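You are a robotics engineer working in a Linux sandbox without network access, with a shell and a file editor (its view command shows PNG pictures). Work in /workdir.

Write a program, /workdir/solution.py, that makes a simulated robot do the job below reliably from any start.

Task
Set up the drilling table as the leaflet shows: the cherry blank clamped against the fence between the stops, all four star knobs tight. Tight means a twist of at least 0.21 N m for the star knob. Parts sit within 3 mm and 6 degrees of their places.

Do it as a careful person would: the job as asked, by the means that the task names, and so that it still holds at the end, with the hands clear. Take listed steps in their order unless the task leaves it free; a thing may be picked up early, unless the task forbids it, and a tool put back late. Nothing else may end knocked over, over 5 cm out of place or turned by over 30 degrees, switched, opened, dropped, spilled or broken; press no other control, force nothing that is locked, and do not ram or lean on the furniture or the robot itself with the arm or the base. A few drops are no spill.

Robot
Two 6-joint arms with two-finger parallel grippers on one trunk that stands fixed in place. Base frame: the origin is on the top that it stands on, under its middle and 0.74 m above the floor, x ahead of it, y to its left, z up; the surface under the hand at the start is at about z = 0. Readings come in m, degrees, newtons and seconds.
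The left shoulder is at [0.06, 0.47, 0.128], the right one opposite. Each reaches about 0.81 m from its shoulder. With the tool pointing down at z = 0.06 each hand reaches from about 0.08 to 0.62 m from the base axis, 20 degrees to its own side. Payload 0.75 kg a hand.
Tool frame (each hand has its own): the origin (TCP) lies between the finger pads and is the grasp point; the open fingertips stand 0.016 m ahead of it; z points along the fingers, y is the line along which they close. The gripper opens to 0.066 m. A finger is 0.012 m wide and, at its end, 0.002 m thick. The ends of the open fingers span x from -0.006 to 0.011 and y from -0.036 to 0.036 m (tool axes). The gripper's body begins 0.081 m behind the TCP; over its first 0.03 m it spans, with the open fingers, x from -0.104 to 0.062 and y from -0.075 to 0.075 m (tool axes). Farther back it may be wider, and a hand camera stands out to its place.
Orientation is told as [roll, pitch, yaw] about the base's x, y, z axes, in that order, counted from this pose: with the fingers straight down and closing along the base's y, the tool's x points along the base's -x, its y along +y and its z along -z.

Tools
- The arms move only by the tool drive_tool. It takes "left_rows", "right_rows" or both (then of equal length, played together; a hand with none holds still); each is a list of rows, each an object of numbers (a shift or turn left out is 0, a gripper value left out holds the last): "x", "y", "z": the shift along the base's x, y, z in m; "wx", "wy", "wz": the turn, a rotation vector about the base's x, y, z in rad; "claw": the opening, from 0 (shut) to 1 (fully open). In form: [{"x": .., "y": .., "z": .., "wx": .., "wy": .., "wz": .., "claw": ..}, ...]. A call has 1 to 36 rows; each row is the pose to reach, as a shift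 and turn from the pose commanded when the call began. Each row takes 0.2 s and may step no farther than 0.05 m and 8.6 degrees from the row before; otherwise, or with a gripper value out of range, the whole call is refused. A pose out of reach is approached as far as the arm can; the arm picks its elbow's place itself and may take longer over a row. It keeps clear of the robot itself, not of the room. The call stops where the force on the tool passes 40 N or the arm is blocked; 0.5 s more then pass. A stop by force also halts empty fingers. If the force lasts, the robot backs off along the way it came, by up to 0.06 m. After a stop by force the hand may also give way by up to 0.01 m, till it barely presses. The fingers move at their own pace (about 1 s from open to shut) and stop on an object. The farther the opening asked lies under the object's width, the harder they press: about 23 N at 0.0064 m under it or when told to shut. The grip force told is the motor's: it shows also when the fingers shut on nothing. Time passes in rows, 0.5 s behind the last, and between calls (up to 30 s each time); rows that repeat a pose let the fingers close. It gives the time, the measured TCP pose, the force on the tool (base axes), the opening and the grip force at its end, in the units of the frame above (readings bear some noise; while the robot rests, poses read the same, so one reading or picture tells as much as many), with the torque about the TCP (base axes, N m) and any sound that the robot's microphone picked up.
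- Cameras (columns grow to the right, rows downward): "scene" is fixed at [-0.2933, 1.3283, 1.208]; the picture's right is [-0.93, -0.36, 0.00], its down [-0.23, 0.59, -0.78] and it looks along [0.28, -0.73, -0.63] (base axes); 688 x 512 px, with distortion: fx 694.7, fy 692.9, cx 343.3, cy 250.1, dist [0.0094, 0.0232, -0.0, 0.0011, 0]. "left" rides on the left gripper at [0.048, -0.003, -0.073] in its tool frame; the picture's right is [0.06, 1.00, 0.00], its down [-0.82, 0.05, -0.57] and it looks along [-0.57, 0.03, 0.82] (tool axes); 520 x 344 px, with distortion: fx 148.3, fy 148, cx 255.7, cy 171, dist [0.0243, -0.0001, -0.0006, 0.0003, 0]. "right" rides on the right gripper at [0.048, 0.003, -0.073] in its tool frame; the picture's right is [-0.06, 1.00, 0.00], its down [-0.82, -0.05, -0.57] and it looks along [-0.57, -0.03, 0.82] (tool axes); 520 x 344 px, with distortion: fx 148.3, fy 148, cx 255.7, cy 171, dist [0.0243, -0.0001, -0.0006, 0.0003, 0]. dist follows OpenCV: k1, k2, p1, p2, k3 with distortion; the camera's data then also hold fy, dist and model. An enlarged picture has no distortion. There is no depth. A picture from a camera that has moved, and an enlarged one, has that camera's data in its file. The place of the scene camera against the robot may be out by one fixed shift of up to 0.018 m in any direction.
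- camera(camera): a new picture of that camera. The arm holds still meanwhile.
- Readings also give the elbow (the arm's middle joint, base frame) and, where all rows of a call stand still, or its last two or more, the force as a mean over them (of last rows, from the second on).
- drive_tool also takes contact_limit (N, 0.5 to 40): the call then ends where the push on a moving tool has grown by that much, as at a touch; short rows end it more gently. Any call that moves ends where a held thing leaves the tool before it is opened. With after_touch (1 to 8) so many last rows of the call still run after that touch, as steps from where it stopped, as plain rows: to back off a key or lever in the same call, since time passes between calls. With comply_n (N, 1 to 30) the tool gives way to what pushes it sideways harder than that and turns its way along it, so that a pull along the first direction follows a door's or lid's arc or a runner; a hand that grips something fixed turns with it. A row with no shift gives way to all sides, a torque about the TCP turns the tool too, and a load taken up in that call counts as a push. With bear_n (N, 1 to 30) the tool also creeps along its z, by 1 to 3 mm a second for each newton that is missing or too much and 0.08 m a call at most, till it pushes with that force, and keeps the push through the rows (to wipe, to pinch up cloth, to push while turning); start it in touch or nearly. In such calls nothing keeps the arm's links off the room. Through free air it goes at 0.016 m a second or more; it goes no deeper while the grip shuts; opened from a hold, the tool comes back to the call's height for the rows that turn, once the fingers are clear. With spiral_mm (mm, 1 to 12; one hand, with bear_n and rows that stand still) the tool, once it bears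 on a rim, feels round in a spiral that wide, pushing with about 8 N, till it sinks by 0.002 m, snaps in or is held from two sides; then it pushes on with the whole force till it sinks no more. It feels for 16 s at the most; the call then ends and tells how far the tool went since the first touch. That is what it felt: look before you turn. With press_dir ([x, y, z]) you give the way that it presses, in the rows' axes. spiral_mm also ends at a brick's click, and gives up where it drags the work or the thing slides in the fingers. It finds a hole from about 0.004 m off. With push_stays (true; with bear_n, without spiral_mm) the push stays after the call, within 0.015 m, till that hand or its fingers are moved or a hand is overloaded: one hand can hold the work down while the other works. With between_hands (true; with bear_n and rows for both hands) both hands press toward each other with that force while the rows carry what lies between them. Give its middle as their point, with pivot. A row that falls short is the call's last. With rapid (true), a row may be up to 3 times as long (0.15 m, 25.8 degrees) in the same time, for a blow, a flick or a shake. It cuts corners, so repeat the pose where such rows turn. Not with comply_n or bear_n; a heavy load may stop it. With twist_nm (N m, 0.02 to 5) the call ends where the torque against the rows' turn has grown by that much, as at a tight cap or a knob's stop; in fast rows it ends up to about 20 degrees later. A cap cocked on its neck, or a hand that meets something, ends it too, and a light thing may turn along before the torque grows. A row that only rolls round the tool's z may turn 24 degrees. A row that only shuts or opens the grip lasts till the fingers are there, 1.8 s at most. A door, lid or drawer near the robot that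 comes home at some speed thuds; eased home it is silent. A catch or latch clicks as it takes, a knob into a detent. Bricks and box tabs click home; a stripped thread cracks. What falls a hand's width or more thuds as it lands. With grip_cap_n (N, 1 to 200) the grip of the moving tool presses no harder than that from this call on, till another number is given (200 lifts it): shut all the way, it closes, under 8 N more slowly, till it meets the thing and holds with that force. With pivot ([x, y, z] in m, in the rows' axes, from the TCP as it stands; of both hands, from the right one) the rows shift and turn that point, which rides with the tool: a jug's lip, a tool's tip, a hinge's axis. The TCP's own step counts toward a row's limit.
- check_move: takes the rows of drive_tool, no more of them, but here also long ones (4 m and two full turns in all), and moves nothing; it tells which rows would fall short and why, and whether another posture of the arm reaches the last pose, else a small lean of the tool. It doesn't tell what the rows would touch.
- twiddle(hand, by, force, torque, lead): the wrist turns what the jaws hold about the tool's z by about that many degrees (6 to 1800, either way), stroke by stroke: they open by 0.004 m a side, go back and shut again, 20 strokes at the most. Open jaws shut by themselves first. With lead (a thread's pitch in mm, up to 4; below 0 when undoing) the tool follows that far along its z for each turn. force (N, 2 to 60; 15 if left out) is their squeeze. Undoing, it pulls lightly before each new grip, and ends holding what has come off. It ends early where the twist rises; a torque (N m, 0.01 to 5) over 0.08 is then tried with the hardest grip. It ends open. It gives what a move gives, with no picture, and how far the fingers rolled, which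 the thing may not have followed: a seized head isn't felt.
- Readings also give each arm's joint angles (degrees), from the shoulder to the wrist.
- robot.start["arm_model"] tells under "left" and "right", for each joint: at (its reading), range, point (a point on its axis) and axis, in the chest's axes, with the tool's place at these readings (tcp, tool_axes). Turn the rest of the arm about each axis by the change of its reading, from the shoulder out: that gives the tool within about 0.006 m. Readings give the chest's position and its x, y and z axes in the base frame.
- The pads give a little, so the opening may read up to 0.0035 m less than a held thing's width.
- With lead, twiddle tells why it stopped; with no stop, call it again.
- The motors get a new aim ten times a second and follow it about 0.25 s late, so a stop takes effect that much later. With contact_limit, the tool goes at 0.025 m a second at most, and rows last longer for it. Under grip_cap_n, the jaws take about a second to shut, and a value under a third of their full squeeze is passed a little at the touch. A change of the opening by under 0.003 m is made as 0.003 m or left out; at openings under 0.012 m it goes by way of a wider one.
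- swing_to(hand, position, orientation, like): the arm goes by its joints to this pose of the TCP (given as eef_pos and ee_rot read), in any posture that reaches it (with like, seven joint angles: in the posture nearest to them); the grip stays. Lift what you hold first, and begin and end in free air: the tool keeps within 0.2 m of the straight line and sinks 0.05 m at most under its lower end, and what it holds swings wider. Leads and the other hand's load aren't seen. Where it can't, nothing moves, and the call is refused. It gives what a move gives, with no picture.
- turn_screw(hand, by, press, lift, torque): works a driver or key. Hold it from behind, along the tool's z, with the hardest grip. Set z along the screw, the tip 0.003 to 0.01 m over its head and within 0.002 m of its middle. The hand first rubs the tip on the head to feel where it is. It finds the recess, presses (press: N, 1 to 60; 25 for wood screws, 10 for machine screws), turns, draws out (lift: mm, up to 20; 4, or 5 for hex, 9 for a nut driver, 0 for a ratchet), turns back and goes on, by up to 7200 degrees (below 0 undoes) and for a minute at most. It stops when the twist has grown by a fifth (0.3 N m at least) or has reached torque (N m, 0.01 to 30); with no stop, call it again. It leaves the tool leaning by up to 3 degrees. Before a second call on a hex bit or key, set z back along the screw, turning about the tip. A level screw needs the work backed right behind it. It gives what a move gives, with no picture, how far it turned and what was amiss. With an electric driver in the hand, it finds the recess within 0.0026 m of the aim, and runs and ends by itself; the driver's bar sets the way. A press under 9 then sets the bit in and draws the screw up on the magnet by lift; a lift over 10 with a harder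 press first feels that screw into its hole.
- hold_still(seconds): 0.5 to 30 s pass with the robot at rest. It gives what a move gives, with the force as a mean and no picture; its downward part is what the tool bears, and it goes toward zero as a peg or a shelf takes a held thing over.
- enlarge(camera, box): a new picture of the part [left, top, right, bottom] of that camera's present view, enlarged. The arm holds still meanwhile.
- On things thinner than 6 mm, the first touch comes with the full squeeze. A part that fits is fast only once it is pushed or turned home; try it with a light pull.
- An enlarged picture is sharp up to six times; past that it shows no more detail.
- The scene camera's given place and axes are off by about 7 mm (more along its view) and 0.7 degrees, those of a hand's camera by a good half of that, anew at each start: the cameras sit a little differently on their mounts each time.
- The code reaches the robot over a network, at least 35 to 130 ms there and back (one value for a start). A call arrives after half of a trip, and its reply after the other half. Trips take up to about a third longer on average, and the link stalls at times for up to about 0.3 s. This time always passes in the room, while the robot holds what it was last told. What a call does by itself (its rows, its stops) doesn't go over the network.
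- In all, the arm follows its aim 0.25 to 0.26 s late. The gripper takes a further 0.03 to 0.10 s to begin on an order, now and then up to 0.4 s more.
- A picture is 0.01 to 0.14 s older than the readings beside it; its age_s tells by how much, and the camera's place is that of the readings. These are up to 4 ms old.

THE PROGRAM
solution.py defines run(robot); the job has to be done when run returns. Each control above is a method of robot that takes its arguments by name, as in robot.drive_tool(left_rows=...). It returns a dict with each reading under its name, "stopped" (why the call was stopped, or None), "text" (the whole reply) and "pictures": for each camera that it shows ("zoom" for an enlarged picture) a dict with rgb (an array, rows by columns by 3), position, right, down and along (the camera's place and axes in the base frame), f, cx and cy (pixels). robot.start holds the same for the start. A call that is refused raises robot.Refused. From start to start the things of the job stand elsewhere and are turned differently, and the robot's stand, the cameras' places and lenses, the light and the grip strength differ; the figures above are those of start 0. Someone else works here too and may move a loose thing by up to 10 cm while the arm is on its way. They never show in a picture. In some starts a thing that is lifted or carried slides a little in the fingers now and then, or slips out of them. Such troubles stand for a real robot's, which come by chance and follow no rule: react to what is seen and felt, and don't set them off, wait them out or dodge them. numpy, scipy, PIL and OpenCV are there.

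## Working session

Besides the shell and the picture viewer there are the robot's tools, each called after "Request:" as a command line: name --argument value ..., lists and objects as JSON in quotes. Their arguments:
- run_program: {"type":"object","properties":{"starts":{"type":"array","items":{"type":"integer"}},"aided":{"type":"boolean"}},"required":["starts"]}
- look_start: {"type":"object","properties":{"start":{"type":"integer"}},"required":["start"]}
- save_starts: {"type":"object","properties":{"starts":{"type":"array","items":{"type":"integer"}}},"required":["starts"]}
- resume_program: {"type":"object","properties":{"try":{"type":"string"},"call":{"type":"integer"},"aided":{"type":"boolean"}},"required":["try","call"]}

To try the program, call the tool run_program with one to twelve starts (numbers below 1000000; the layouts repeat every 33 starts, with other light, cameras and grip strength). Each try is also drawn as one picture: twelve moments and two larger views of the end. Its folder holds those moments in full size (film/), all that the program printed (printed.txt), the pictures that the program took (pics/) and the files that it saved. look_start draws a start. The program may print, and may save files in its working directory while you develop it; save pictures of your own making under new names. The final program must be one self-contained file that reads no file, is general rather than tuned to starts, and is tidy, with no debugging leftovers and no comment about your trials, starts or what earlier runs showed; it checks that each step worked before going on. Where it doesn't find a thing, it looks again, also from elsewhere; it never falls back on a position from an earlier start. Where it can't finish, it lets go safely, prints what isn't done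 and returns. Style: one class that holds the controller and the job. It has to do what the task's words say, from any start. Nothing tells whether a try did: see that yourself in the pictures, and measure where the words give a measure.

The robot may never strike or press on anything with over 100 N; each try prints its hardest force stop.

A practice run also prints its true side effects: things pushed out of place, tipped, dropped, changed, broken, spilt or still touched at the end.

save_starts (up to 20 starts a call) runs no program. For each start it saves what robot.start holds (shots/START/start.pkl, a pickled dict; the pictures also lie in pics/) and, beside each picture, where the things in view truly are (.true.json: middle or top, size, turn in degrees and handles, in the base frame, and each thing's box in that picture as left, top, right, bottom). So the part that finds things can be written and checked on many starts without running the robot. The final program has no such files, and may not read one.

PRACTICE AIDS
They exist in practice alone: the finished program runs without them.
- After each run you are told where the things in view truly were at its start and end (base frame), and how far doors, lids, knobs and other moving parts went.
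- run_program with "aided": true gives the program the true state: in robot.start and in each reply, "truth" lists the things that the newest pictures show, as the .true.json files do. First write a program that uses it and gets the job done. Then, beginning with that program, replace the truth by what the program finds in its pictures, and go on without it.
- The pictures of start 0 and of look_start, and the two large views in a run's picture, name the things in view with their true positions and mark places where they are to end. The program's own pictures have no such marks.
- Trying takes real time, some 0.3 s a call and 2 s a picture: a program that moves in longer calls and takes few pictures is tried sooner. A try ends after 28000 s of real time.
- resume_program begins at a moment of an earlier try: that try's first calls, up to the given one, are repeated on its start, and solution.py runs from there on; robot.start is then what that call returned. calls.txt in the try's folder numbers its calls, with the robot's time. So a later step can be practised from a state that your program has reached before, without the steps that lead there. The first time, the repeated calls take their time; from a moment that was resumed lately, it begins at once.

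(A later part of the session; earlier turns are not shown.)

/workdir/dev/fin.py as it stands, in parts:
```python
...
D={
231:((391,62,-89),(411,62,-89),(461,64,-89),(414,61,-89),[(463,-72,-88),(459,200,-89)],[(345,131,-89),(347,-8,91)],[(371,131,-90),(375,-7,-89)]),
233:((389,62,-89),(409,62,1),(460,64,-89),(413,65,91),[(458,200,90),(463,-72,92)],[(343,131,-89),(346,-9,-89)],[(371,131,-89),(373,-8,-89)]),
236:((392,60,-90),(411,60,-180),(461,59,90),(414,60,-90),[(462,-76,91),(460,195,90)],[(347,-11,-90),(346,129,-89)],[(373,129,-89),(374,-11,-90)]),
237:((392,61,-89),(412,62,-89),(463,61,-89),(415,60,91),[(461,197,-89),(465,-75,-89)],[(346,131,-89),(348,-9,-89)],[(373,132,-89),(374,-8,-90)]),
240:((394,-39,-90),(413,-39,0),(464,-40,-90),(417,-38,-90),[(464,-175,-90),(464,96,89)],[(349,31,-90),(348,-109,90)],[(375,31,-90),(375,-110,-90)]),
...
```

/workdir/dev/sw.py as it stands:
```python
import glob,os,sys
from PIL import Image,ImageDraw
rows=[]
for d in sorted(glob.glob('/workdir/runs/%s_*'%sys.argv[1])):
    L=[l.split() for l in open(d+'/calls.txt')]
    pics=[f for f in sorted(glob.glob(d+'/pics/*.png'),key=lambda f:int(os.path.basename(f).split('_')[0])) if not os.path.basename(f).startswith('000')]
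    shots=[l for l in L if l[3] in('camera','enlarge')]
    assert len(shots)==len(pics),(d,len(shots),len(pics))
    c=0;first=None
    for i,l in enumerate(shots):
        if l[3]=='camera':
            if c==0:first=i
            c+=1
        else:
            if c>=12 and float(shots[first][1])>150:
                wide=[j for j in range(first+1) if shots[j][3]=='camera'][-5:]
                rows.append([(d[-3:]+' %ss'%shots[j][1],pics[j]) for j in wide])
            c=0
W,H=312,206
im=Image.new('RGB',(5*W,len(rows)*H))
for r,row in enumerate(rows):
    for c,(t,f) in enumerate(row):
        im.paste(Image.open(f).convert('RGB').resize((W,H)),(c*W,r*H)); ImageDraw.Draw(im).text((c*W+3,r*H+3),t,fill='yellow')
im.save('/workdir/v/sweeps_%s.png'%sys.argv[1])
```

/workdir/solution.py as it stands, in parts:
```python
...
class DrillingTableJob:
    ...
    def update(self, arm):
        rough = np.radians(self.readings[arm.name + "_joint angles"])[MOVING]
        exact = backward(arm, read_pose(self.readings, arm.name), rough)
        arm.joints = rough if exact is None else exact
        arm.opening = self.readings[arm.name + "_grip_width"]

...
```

Request:
run_program --starts '[300,304,309,310,313,315,319,322,325,329]'

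```text
start 300: the program ran to its end; ended at 2626 s after 1161 calls; force stops 0; side effects: none; picture: runs/050_start300/film.png
truly, at the start (base frame, m): drilling table middle [0.395, 0.06, 0.044], turned -90.0 degrees; backer insert middle [0.418, 0.485, 0.009], turned -37.0 degrees; maple fence middle [0.212, 0.09, 0.029], turned -87.0 degrees; cherry rail blank middle [0.4, 0.333, 0.01], turned -172.0 degrees; stop block middle [0.212, 0.376, 0.029], turned -165.0 degrees; walnut riser middle [0.481, -0.188, 0.015], turned 174.0 degrees; hold-down arm middle [0.14, -0.159, 0.008], turned 9.0 degrees; stop block middle [0.308, 0.46, 0.029], turned 109.0 degrees; walnut riser middle [0.364, -0.205, 0.017], turned -8.0 degrees; hold-down arm middle [0.386, -0.409, 0.008], turned 11.0 degrees; star knob middle [0.119, -0.253, 0.011], turned 175.0 degrees; star knob middle [0.244, -0.367, 0.011], turned -86.0 degrees; star knob middle [0.389, -0.31, 0.011], turned -42.0 degrees; star knob middle [0.311, -0.282, 0.011], turned -5.0 degrees; drilling table leaflet middle [0.648, 0.001, 0.133], turned -86.0 degrees
truly, at the end (base frame, m): drilling table middle [0.39, 0.059, 0.044], turned -90.0 degrees; backer insert middle [0.409, 0.059, 0.021], turned 0.0 degrees; maple fence middle [0.46, 0.059, 0.059], turned -89.0 degrees; cherry rail blank middle [0.413, 0.058, 0.04], turned 91.0 degrees; stop block middle [0.459, 0.194, 0.06], turned -89.0 degrees; walnut riser middle [0.346, -0.011, 0.04], turned -90.0 degrees; hold-down arm middle [0.371, -0.011, 0.057], turned -90.0 degrees; stop block middle [0.461, -0.076, 0.06], turned -89.0 degrees; walnut riser middle [0.345, 0.129, 0.04], turned 90.0 degrees; hold-down arm middle [0.371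, 0.129, 0.057], turned -90.0 degrees; star knob middle [0.459, 0.129, 0.085], turned 139.0 degrees; star knob middle [0.344, 0.129, 0.076], turned -21.0 degrees; star knob middle [0.46, -0.011, 0.085], turned -59.0 degrees; star knob middle [0.345, -0.011, 0.076], turned -2.0 degrees
The drilling table is set up.

start 304: the program ran to its end; ended at 2415 s after 1047 calls; force stops 0; side effects: none; picture: runs/050_start304/film.png
truly, at the start (base frame, m): drilling table middle [0.345, -0.04, 0.044], turned -90.0 degrees; backer insert middle [0.443, 0.309, 0.009], turned -105.0 degrees; maple fence middle [0.188, -0.012, 0.029], turned -94.0 degrees; cherry rail blank middle [0.255, 0.227, 0.01], turned 13.0 degrees; stop block middle [0.104, 0.028, 0.029], turned 39.0 degrees; walnut riser middle [0.047, -0.09, 0.015], turned 20.0 degrees; hold-down arm middle [0.358, -0.279, 0.008], turned -86.0 degrees; stop block middle [0.273, 0.409, 0.029], turned 64.0 degrees; walnut riser middle [0.453, -0.474, 0.015], turned 101.0 degrees; hold-down arm middle [0.372, -0.38, 0.008], turned -142.0 degrees; star knob middle [0.057, -0.319, 0.011], turned -126.0 degrees; star knob middle [0.178, -0.409, 0.011], turned -41.0 degrees; star knob middle [0.288, -0.377, 0.011], turned -35.0 degrees; star knob middle [0.171, -0.331, 0.011], turned -17.0 degrees
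truly, at the end (base frame, m): drilling table middle [0.341, -0.041, 0.044], turned -91.0 degrees; backer insert middle [0.36, -0.042, 0.021], turned 179.0 degrees; maple fence middle [0.411, -0.042, 0.059], turned -91.0 degrees; cherry rail blank middle [0.363, -0.04, 0.04], turned 89.0 degrees; stop block middle [0.409, -0.177, 0.06], turned -90.0 degrees; walnut riser middle [0.296, 0.029, 0.04], turned -91.0 degrees; hold-down arm middle [0.323, 0.029, 0.057], turned -91.0 degrees; stop block middle [0.413, 0.094, 0.06], turned -91.0 degrees; walnut riser middle [0.295, -0.11, 0.04], turned 89.0 degrees; hold-down arm middle [0.322, -0.111, 0.057], turned -91.0 degrees; star knob middle [0.41, -0.112, 0.085], turned 155.0 degrees; star knob middle [0.296, 0.029, 0.076], turned 151.0 degrees; star knob middle [0.411, 0.028, 0.085], turned -40.0 degrees; star knob middle [0.295, -0.111, 0.076], turned -63.0 degrees
The drilling table is set up.

start 309: the program ran to its end; ended at 2791 s after 1203 calls; force stops 0; side effects: none; picture: runs/050_start309/film.png
truly, at the start (base frame, m): drilling table middle [0.395, 0.06, 0.044], turned -90.0 degrees; backer insert middle [0.238, 0.422, 0.009], turned 131.0 degrees; maple fence middle [0.226, 0.073, 0.029], turned -92.0 degrees; cherry rail blank middle [0.307, 0.29, 0.01], turned 0.0 degrees; stop block middle [0.413, 0.444, 0.029], turned 114.0 degrees; walnut riser middle [0.124, -0.081, 0.015], turned 102.0 degrees; hold-down arm middle [0.612, -0.288, 0.008], turned 71.0 degrees; stop block middle [0.478, 0.338, 0.029], turned 143.0 degrees; walnut riser middle [0.12, -0.197, 0.015], turned 109.0 degrees; hold-down arm middle [0.465, -0.23, 0.008], turned 84.0 degrees; star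 knob middle [0.227, -0.291, 0.011], turned 180.0 degrees; star knob middle [0.242, -0.393, 0.011], turned 29.0 degrees; star knob middle [0.37, -0.234, 0.011], turned -66.0 degrees; star knob middle [0.422, -0.383, 0.011], turned -34.0 degrees; drilling table leaflet middle [0.667, -0.008, 0.133], turned -90.0 degrees
truly, at the end (base frame, m): drilling table middle [0.394, 0.061, 0.044], turned -90.0 degrees; backer insert middle [0.414, 0.06, 0.021], turned -180.0 degrees; maple fence middle [0.464, 0.061, 0.059], turned -90.0 degrees; cherry rail blank middle [0.416, 0.06, 0.04], turned -90.0 degrees; stop block middle [0.463, -0.075, 0.06], turned -89.0 degrees; walnut riser middle [0.35, -0.009, 0.04], turned 90.0 degrees; hold-down arm middle [0.376, 0.13, 0.057], turned -90.0 degrees; stop block middle [0.464, 0.197, 0.06], turned 90.0 degrees; walnut riser middle [0.349, 0.131, 0.04], turned 90.0 degrees; hold-down arm middle [0.376, -0.01, 0.057], turned -90.0 degrees; star knob middle [0.464, 0.131, 0.085], turned -151.0 degrees; star knob middle [0.349, -0.009, 0.076], turned 57.0 degrees; star knob middle [0.349, 0.131, 0.076], turned -8.0 degrees; star knob middle [0.464, -0.009, 0.085], turned -2.0 degrees
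The drilling table is set up.

start 310: the program ran to its end; ended at 2755 s after 1193 calls; force stops 0; side effects: none; picture: runs/050_start310/film.png
truly, at the start (base frame, m): drilling table middle [0.395, -0.04, 0.044], turned -90.0 degrees; backer insert middle [0.629, 0.364, 0.009], turned -141.0 degrees; maple fence middle [0.228, -0.016, 0.029], turned -94.0 degrees; cherry rail blank middle [0.284, 0.24, 0.01], turned 171.0 degrees; stop block middle [0.5, 0.279, 0.029], turned 99.0 degrees; walnut riser middle [0.317, -0.533, 0.015], turned -118.0 degrees; hold-down arm middle [0.479, -0.396, 0.008], turned 16.0 degrees; stop block middle [0.179, 0.386, 0.029], turned -65.0 degrees; walnut riser middle [0.373, -0.303, 0.016], turned 21.0 degrees; hold-down arm middle [0.395, -0.462, 0.008], turned -149.0 degrees; star knob middle [0.232, -0.369, 0.011], turned -29.0 degrees; star knob middle [0.203, -0.475, 0.011], turned -90.0 degrees; star knob middle [0.299, -0.373, 0.011], turned -78.0 degrees; star knob middle [0.288, -0.447, 0.011], turned -31.0 degrees; drilling table leaflet middle [0.626, -0.034, 0.133], turned -88.0 degrees
truly, at the end (base frame, m): drilling table middle [0.394, -0.039, 0.044], turned -90.0 degrees; backer insert middle [0.414, -0.039, 0.021], turned -180.0 degrees; maple fence middle [0.464, -0.038, 0.059], turned -89.0 degrees; cherry rail blank middle [0.416, -0.039, 0.04], turned 91.0 degrees; stop block middle [0.465, -0.174, 0.06], turned -89.0 degrees; walnut riser middle [0.349, -0.109, 0.04], turned -90.0 degrees; hold-down arm middle [0.375, 0.03, 0.057], turned -90.0 degrees; stop block middle [0.462, 0.098, 0.06], turned 90.0 degrees; walnut riser middle [0.349, 0.031, 0.04], turned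 90.0 degrees; hold-down arm middle [0.377, -0.108, 0.057], turned -90.0 degrees; star knob middle [0.349, 0.031, 0.076], turned -62.0 degrees; star knob middle [0.349, -0.109, 0.076], turned -64.0 degrees; star knob middle [0.464, 0.031, 0.085], turned 85.0 degrees; star knob middle [0.464, -0.109, 0.085], turned -54.0 degrees
The drilling table is set up.

start 313: the program ran to its end; ended at 2527 s after 1141 calls; force stops 0; side effects: none; picture: runs/050_start313/film.png
truly, at the start (base frame, m): drilling table middle [0.395, 0.06, 0.044], turned -90.0 degrees; backer insert middle [0.629, 0.277, 0.009], turned 38.0 degrees; maple fence middle [0.208, 0.024, 0.029], turned -92.0 degrees; cherry rail blank middle [0.345, 0.322, 0.01], turned 1.0 degrees; stop block middle [0.075, 0.102, 0.029], turned -5.0 degrees; walnut riser middle [0.108, 0.004, 0.015], turned 82.0 degrees; hold-down arm middle [0.458, -0.172, 0.008], turned 74.0 degrees; stop block middle [0.208, 0.466, 0.029], turned -170.0 degrees; walnut riser middle [0.025, -0.291, 0.015], turned 31.0 degrees; hold-down arm middle [0.41, -0.413, 0.008], turned -149.0 degrees; star knob middle [0.112, -0.226, 0.011], turned -104.0 degrees; star knob middle [0.142, -0.288, 0.011], turned -46.0 degrees; star knob middle [0.377, -0.253, 0.011], turned 30.0 degrees; star knob middle [0.255, -0.234, 0.011], turned -11.0 degrees; drilling table leaflet middle [0.638, -0.024, 0.133], turned -87.0 degrees
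truly, at the end (base frame, m): drilling table middle [0.391, 0.06, 0.044], turned -91.0 degrees; backer insert middle [0.411, 0.06, 0.021], turned 90.0 degrees; maple fence middle [0.461, 0.058, 0.059], turned -90.0 degrees; cherry rail blank middle [0.414, 0.058, 0.04], turned -90.0 degrees; stop block middle [0.463, 0.193, 0.06], turned -91.0 degrees; walnut riser middle [0.346, -0.01, 0.04], turned 89.0 degrees; hold-down arm middle [0.374, 0.129, 0.057], turned -91.0 degrees; stop block middle [0.46, -0.078, 0.06], turned 90.0 degrees; walnut riser middle [0.346, 0.13, 0.04], turned 89.0 degrees; hold-down arm middle [0.372, -0.011, 0.057], turned -91.0 degrees; star knob middle [0.347, 0.13, 0.076], turned -49.0 degrees; star knob middle [0.462, 0.129, 0.085], turned -15.0 degrees; star knob middle [0.46, -0.011, 0.085], turned -18.0 degrees; star knob middle [0.345, -0.01, 0.076], turned -47.0 degrees
The drilling table is set up.

start 315: the program ran to its end; ended at 2532 s after 1067 calls; force stops 0; side effects: none; picture: runs/050_start315/film.png
truly, at the start (base frame, m): drilling table middle [0.395, 0.06, 0.044], turned -90.0 degrees; backer insert middle [0.33, 0.448, 0.009], turned -146.0 degrees; maple fence middle [0.22, 0.04, 0.029], turned -88.0 degrees; cherry rail blank middle [0.384, 0.313, 0.01], turned 9.0 degrees; stop block middle [0.063, 0.147, 0.029], turned -161.0 degrees; walnut riser middle [0.152, -0.097, 0.015], turned -35.0 degrees; hold-down arm middle [0.077, -0.151, 0.008], turned -11.0 degrees; stop block middle [0.608, 0.466, 0.029], turned 53.0 degrees; walnut riser middle [0.433, -0.297, 0.015], turned -70.0 degrees; hold-down arm middle [0.054, -0.243, 0.008], turned -87.0 degrees; star knob middle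 [0.156, -0.227, 0.011], turned 159.0 degrees; star knob middle [0.249, -0.408, 0.011], turned 1.0 degrees; star knob middle [0.247, -0.256, 0.011], turned -87.0 degrees; star knob middle [0.312, -0.347, 0.011], turned -29.0 degrees; drilling table leaflet middle [0.624, 0.067, 0.133], turned -90.0 degrees
truly, at the end (base frame, m): drilling table middle [0.392, 0.062, 0.044], turned -89.0 degrees; backer insert middle [0.412, 0.062, 0.021], turned -179.0 degrees; maple fence middle [0.462, 0.063, 0.059], turned -89.0 degrees; cherry rail blank middle [0.415, 0.061, 0.04], turned -89.0 degrees; stop block middle [0.465, -0.073, 0.06], turned 91.0 degrees; walnut riser middle [0.348, -0.009, 0.04], turned -89.0 degrees; hold-down arm middle [0.373, 0.131, 0.057], turned -89.0 degrees; stop block middle [0.459, 0.199, 0.06], turned 91.0 degrees; walnut riser middle [0.345, 0.131, 0.04], turned -89.0 degrees; hold-down arm middle [0.374, -0.008, 0.057], turned -89.0 degrees; star knob middle [0.46, 0.133, 0.085], turned 150.0 degrees; star knob middle [0.348, -0.009, 0.076], turned -43.0 degrees; star knob middle [0.345, 0.131, 0.076], turned -180.0 degrees; star knob middle [0.463, -0.007, 0.085], turned 0.0 degrees
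The drilling table is set up.

start 319: the program ran to its end; ended at 2571 s after 1151 calls; force stops 0; side effects: none; picture: runs/050_start319/film.png
truly, at the start (base frame, m): drilling table middle [0.395, 0.06, 0.044], turned -90.0 degrees; backer insert middle [0.22, 0.378, 0.009], turned 175.0 degrees; maple fence middle [0.227, 0.052, 0.029], turned -87.0 degrees; cherry rail blank middle [0.424, 0.323, 0.01], turned -10.0 degrees; stop block middle [0.075, 0.256, 0.029], turned 86.0 degrees; walnut riser middle [0.537, -0.221, 0.015], turned 61.0 degrees; hold-down arm middle [0.428, -0.325, 0.008], turned 172.0 degrees; stop block middle [0.327, 0.459, 0.029], turned 101.0 degrees; walnut riser middle [0.1, -0.319, 0.015], turned 105.0 degrees; hold-down arm middle [0.14, -0.104, 0.008], turned 168.0 degrees; star knob middle [0.156, -0.247, 0.011], turned -103.0 degrees; star knob middle [0.246, -0.272, 0.011], turned -85.0 degrees; star knob middle [0.311, -0.26, 0.011], turned 104.0 degrees; star knob middle [0.308, -0.355, 0.011], turned -20.0 degrees; drilling table leaflet middle [0.68, 0.129, 0.133], turned -95.0 degrees
truly, at the end (base frame, m): drilling table middle [0.391, 0.06, 0.044], turned -89.0 degrees; backer insert middle [0.41, 0.061, 0.021], turned 1.0 degrees; maple fence middle [0.461, 0.06, 0.059], turned -89.0 degrees; cherry rail blank middle [0.414, 0.059, 0.04], turned -89.0 degrees; stop block middle [0.46, 0.196, 0.06], turned 91.0 degrees; walnut riser middle [0.347, -0.01, 0.04], turned 91.0 degrees; hold-down arm middle [0.372, 0.13, 0.057], turned -89.0 degrees; stop block middle [0.463, -0.075, 0.06], turned -89.0 degrees; walnut riser middle [0.345, 0.129, 0.04], turned 91.0 degrees; hold-down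 arm middle [0.375, -0.009, 0.057], turned -89.0 degrees; star knob middle [0.347, -0.01, 0.076], turned -107.0 degrees; star knob middle [0.462, -0.009, 0.085], turned -153.0 degrees; star knob middle [0.345, 0.13, 0.076], turned 42.0 degrees; star knob middle [0.46, 0.131, 0.085], turned 29.0 degrees
The drilling table is set up.

start 322: the program ran to its end; ended at 2422 s after 1089 calls; force stops 0; side effects: none; picture: runs/050_start322/film.png
truly, at the start (base frame, m): drilling table middle [0.395, 0.06, 0.044], turned -90.0 degrees; backer insert middle [0.504, 0.378, 0.009], turned -113.0 degrees; maple fence middle [0.209, -0.016, 0.029], turned 79.0 degrees; cherry rail blank middle [0.384, 0.282, 0.01], turned 0.0 degrees; stop block middle [0.052, 0.131, 0.029], turned -138.0 degrees; walnut riser middle [0.437, -0.338, 0.015], turned 162.0 degrees; hold-down arm middle [0.443, -0.257, 0.008], turned -125.0 degrees; stop block middle [0.311, 0.503, 0.029], turned 38.0 degrees; walnut riser middle [0.416, -0.165, 0.015], turned 147.0 degrees; hold-down arm middle [0.159, -0.348, 0.008], turned 171.0 degrees; star knob middle [0.172, -0.249, 0.011], turned -129.0 degrees; star knob middle [0.234, -0.373, 0.011], turned 99.0 degrees; star knob middle [0.262, -0.239, 0.011], turned -149.0 degrees; star knob middle [0.356, -0.282, 0.011], turned -58.0 degrees; drilling table leaflet middle [0.664, -0.028, 0.133], turned -100.0 degrees
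truly, at the end (base frame, m): drilling table middle [0.39, 0.06, 0.044], turned -90.0 degrees; backer insert middle [0.41, 0.061, 0.021], turned -90.0 degrees; maple fence middle [0.461, 0.06, 0.059], turned 90.0 degrees; cherry rail blank middle [0.413, 0.058, 0.04], turned 90.0 degrees; stop block middle [0.462, -0.076, 0.06], turned 92.0 degrees; walnut riser middle [0.345, -0.01, 0.04], turned -90.0 degrees; hold-down arm middle [0.372, -0.01, 0.057], turned -90.0 degrees; stop block middle [0.46, 0.196, 0.06], turned 90.0 degrees; walnut riser middle [0.344, 0.13, 0.04], turned -90.0 degrees; hold-down arm middle [0.371, 0.131, 0.057], turned -90.0 degrees; star knob middle [0.461, -0.009, 0.085], turned 122.0 degrees; star knob middle [0.345, 0.13, 0.076], turned 165.0 degrees; star knob middle [0.346, -0.01, 0.076], turned -165.0 degrees; star knob middle [0.46, 0.131, 0.085], turned -30.0 degrees
The drilling table is set up.

start 325: the program ran to its end; ended at 2869 s after 1278 calls; force stops 0; side effects: none; picture: runs/050_start325/film.png
truly, at the start (base frame, m): drilling table middle [0.395, 0.06, 0.044], turned -90.0 degrees; backer insert middle [0.495, 0.456, 0.009], turned -59.0 degrees; maple fence middle [0.193, 0.069, 0.029], turned -105.0 degrees; cherry rail blank middle [0.368, 0.336, 0.01], turned 179.0 degrees; stop block middle [0.339, 0.468, 0.029], turned -144.0 degrees; walnut riser middle [0.186, -0.372, 0.015], turned -164.0 degrees; hold-down arm middle [0.425, -0.318, 0.008], turned -53.0 degrees; stop block middle [0.269, 0.429, 0.029], turned 175.0 degrees; walnut riser middle [0.049, -0.132, 0.015], turned -35.0 degrees; hold-down arm middle [0.432, -0.209, 0.008], turned -102.0 degrees; star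 knob middle [0.231, -0.291, 0.011], turned -77.0 degrees; star knob middle [0.329, -0.413, 0.011], turned -31.0 degrees; star knob middle [0.294, -0.262, 0.011], turned -46.0 degrees; star knob middle [0.308, -0.337, 0.011], turned -24.0 degrees; drilling table leaflet middle [0.641, 0.153, 0.133], turned -87.0 degrees
truly, at the end (base frame, m): drilling table middle [0.391, 0.063, 0.044], turned -89.0 degrees; backer insert middle [0.411, 0.063, 0.021], turned 91.0 degrees; maple fence middle [0.461, 0.065, 0.059], turned -89.0 degrees; cherry rail blank middle [0.414, 0.065, 0.04], turned 91.0 degrees; stop block middle [0.464, -0.071, 0.06], turned 91.0 degrees; walnut riser middle [0.347, -0.009, 0.04], turned -89.0 degrees; hold-down arm middle [0.372, 0.132, 0.057], turned -89.0 degrees; stop block middle [0.459, 0.201, 0.06], turned -90.0 degrees; walnut riser middle [0.344, 0.131, 0.04], turned 91.0 degrees; hold-down arm middle [0.374, -0.008, 0.057], turned -89.0 degrees; star knob middle [0.344, 0.132, 0.076], turned 179.0 degrees; star knob middle [0.347, -0.008, 0.076], turned 0.0 degrees; star knob middle [0.459, 0.134, 0.085], turned -28.0 degrees; star knob middle [0.462, -0.006, 0.085], turned 1.0 degrees
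The drilling table is set up.

start 329: the program ran to its end; ended at 2728 s after 1184 calls; force stops 0; side effects: none; picture: runs/050_start329/film.png
truly, at the start (base frame, m): drilling table middle [0.395, 0.06, 0.044], turned -90.0 degrees; backer insert middle [0.44, 0.445, 0.009], turned -23.0 degrees; maple fence middle [0.233, 0.055, 0.029], turned -86.0 degrees; cherry rail blank middle [0.286, 0.314, 0.01], turned 2.0 degrees; stop block middle [0.362, 0.452, 0.029], turned 170.0 degrees; walnut riser middle [0.243, -0.322, 0.015], turned 165.0 degrees; hold-down arm middle [0.148, -0.147, 0.008], turned 84.0 degrees; stop block middle [0.066, 0.312, 0.029], turned 105.0 degrees; walnut riser middle [0.482, -0.4, 0.015], turned -165.0 degrees; hold-down arm middle [0.214, -0.428, 0.008], turned -135.0 degrees; star knob middle [0.209, -0.253, 0.011], turned -79.0 degrees; star knob middle [0.124, -0.308, 0.011], turned -57.0 degrees; star knob middle [0.335, -0.273, 0.011], turned -15.0 degrees; star knob middle [0.403, -0.228, 0.011], turned -35.0 degrees; drilling table leaflet middle [0.671, 0.138, 0.133], turned -92.0 degrees
truly, at the end (base frame, m): drilling table middle [0.391, 0.059, 0.044], turned -89.0 degrees; backer insert middle [0.411, 0.06, 0.021], turned 1.0 degrees; maple fence middle [0.461, 0.061, 0.059], turned -89.0 degrees; cherry rail blank middle [0.414, 0.059, 0.04], turned -89.0 degrees; stop block middle [0.458, 0.196, 0.06], turned 91.0 degrees; walnut riser middle [0.347, -0.011, 0.04], turned 91.0 degrees; hold-down arm middle [0.375, -0.011, 0.057], turned -89.0 degrees; stop block middle [0.465, -0.075, 0.06], turned 92.0 degrees; walnut riser middle [0.345, 0.129, 0.04], turned -89.0 degrees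; hold-down arm middle [0.371, 0.129, 0.057], turned -89.0 degrees; star knob middle [0.459, 0.131, 0.085], turned -104.0 degrees; star knob middle [0.344, 0.128, 0.076], turned 4.0 degrees; star knob middle [0.347, -0.012, 0.076], turned -2.0 degrees; star knob middle [0.462, -0.009, 0.085], turned -90.0 degrees
The drilling table is set up.
```

```bash
cd /workdir && cat >> dev/fin_more.py <<'E'
D.update({
300:((390,59,-90),(409,59,0),(460,59,-89),(413,58,91),[(459,194,-89),(461,-76,-89)],[(346,-11,-90),(345,129,90)],[(371,-11,-90),(371,129,-90)]),
304:((341,-41,-91),(360,-42,179),(411,-42,-91),(363,-40,89),[(409,-177,-90),(413,94,-91)],[(296,29,-91),(295,-110,89)],[(323,29,-91),(322,-111,-91)]),
309:((394,61,-90),(414,60,-180),(464,61,-90),(416,60,-90),[(463,-75,-89),(464,197,90)],[(350,-9,90),(349,131,90)],[(376,130,-90),(376,-10,-90)]),
310:((394,-39,-90),(414,-39,-180),(464,-38,-89),(416,-39,91),[(465,-174,-89),(462,98,90)],[(349,-109,-90),(349,31,90)],[(375,30,-90),(377,-108,-90)]),
313:((391,60,-91),(411,60,90),(461,58,-90),(414,58,-90),[(463,193,-91),(460,-78,90)],[(346,-10,89),(346,130,89)],[(374,129,-91),(372,-11,-91)]),
315:((392,62,-89),(412,62,-179),(462,63,-89),(415,61,-89),[(465,-73,91),(459,199,91)],[(348,-9,-89),(345,131,-89)],[(373,131,-89),(374,-8,-89)]),
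319:((391,60,-89),(410,61,1),(461,60,-89),(414,59,-89),[(460,196,91),(463,-75,-89)],[(347,-10,91),(345,129,91)],[(372,130,-89),(375,-9,-89)]),
322:((390,60,-90),(410,61,-90),(461,60,90),(413,58,90),[(462,-76,92),(460,196,90)],[(345,-10,-90),(344,130,-90)],[(372,-10,-90),(371,131,-90)]),
325:((391,63,-89),(411,63,91),(461,65,-89),(414,65,91),[(464,-71,91),(459,201,-90)],[(347,-9,-89),(344,131,91)],[(372,132,-89),(374,-8,-89)]),
329:((391,59,-89),(411,60,1),(461,61,-89),(414,59,-89),[(458,196,91),(465,-75,92)],[(347,-11,91),(345,129,-89)],[(375,-11,-89),(371,129,-89)]),
})
E
python3 dev/fin.py | tail -10; python3 dev/sw.py 050; cmp solution.py runs/050_start329/solution.py && echo "solution.py is the file that was run"
```

```text
300 insert 1.0mm/0° fence 0.0mm/1° blank 1.1mm/1° stop 1.1mm/1° riser 1.0mm/0° arm 1.0mm/0°
304 insert 1.2mm/0° fence 0.2mm/0° blank 1.5mm/0° stop 0.8mm/1° riser 1.5mm/0° arm 1.3mm/0°
309 insert 1.0mm/0° fence 0.0mm/0° blank 1.2mm/0° stop 1.1mm/1° riser 1.0mm/0° arm 1.0mm/0°
310 insert 0.0mm/0° fence 1.0mm/1° blank 0.6mm/1° stop 2.5mm/1° riser 0.0mm/0° arm 1.4mm/0°
313 insert 0.3mm/1° fence 0.8mm/1° blank 1.7mm/1° stop 1.9mm/1° riser 1.5mm/0° arm 1.3mm/0°
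315 insert 0.3mm/0° fence 0.2mm/0° blank 1.5mm/0° stop 1.0mm/0° riser 0.8mm/0° arm 1.3mm/0°
319 insert 1.2mm/0° fence 1.2mm/0° blank 1.5mm/0° stop 1.5mm/0° riser 0.8mm/0° arm 1.5mm/0°
322 insert 1.0mm/0° fence 1.0mm/0° blank 2.0mm/0° stop 2.1mm/2° riser 1.0mm/0° arm 1.4mm/0°
325 insert 0.3mm/0° fence 0.8mm/0° blank 1.7mm/0° stop 1.4mm/1° riser 1.4mm/0° arm 0.7mm/0°
329 insert 0.7mm/0° fence 0.8mm/0° blank 0.6mm/0° stop 1.7mm/1° riser 0.8mm/0° arm 0.8mm/0°
solution.py is the file that was run
```

View /workdir/v/sweeps_050.png

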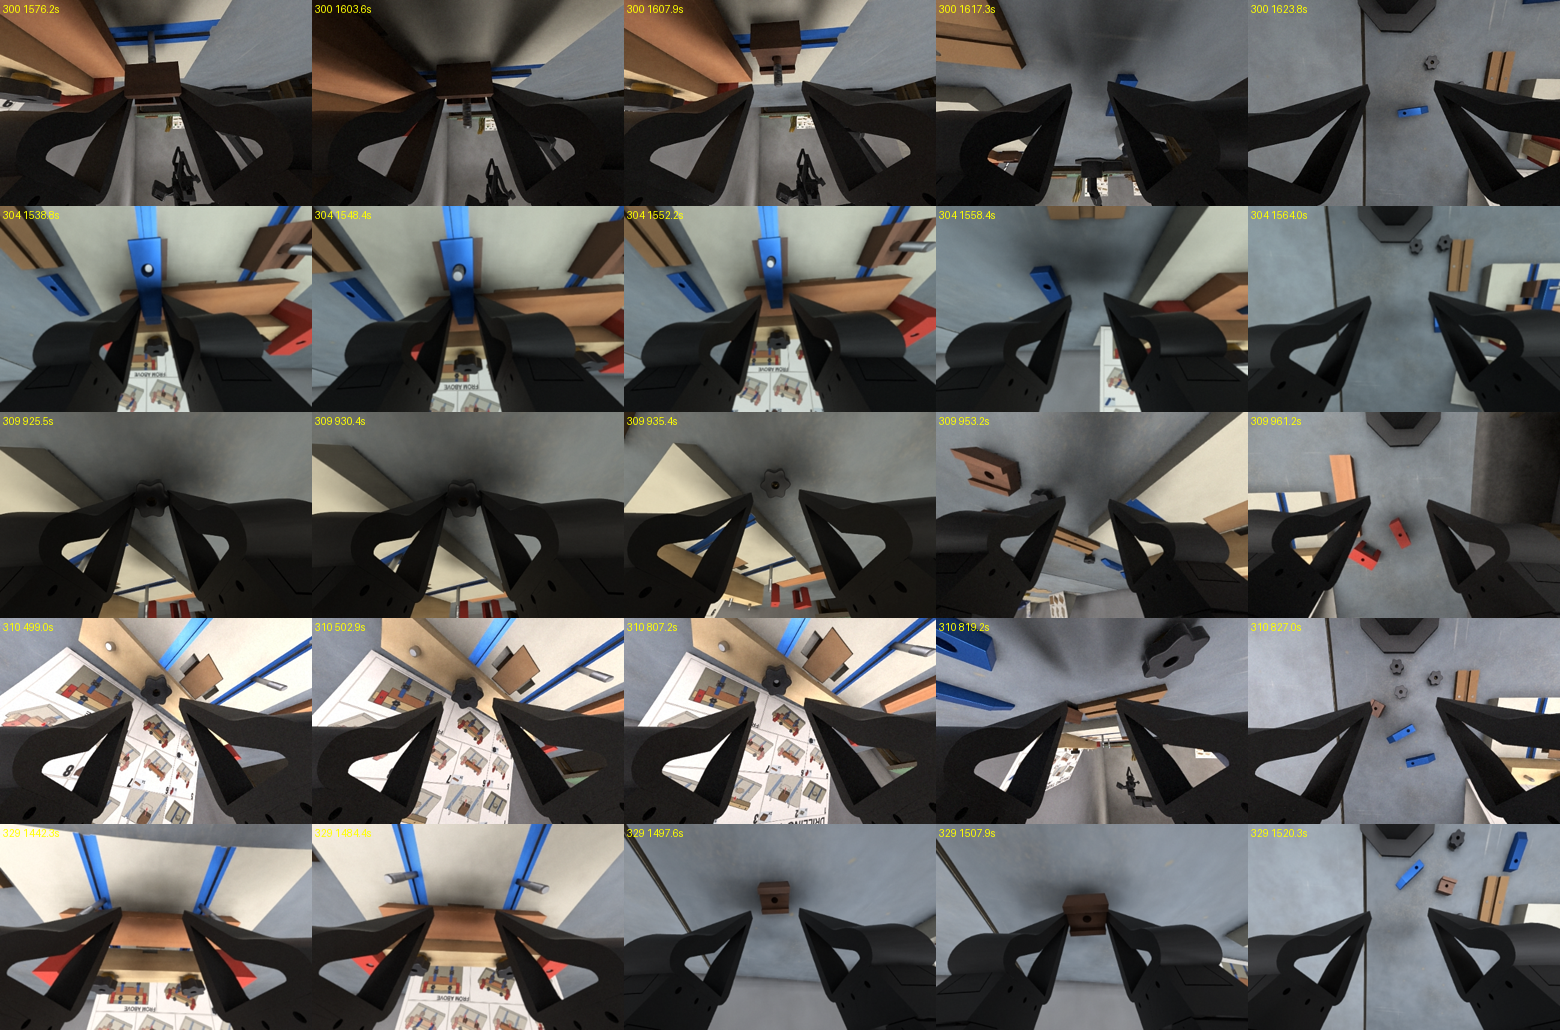

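View /workdir/runs/050_start325/film.png

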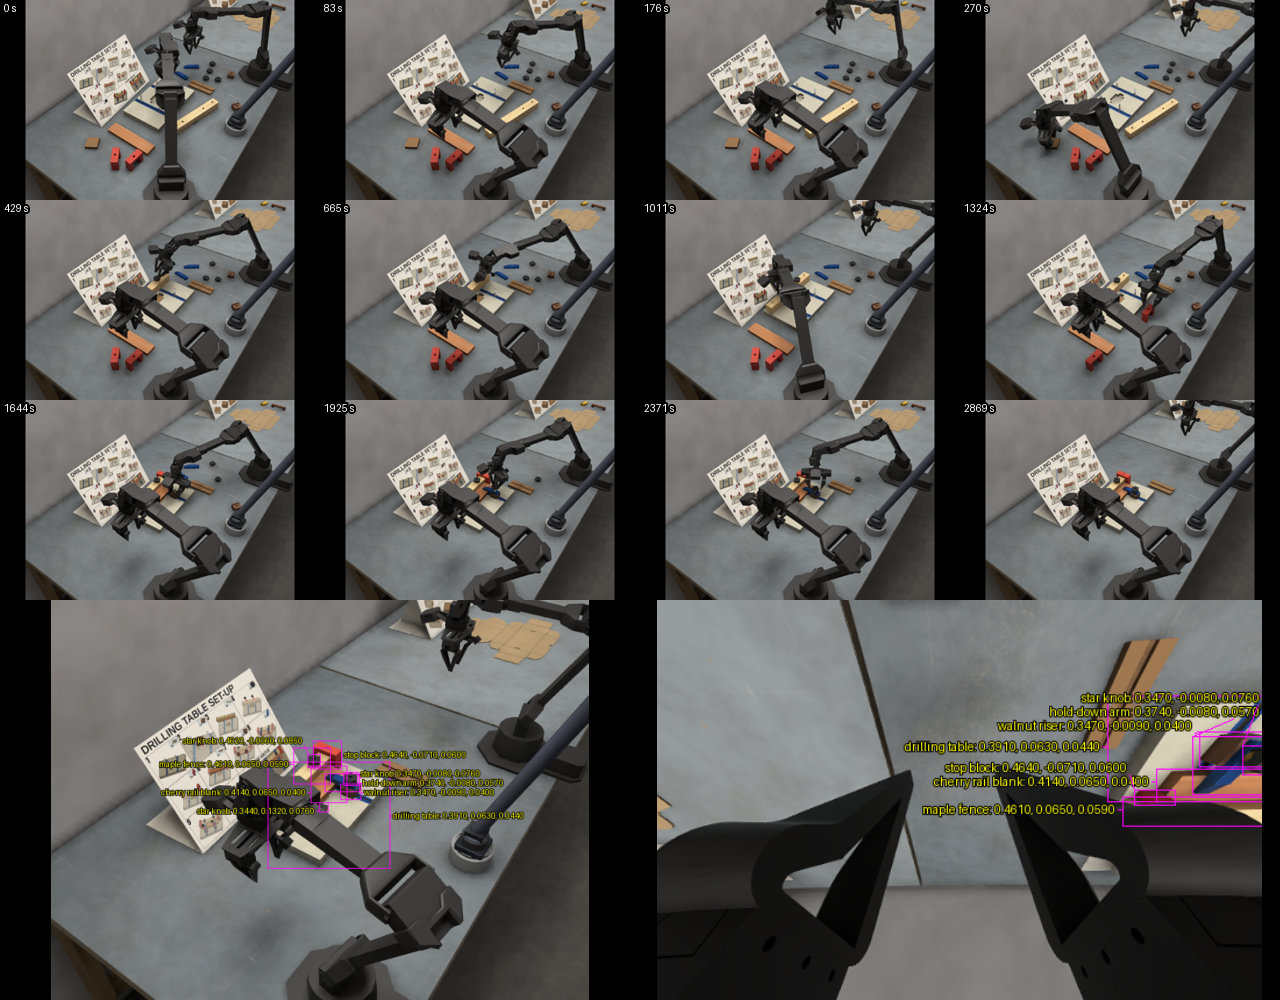

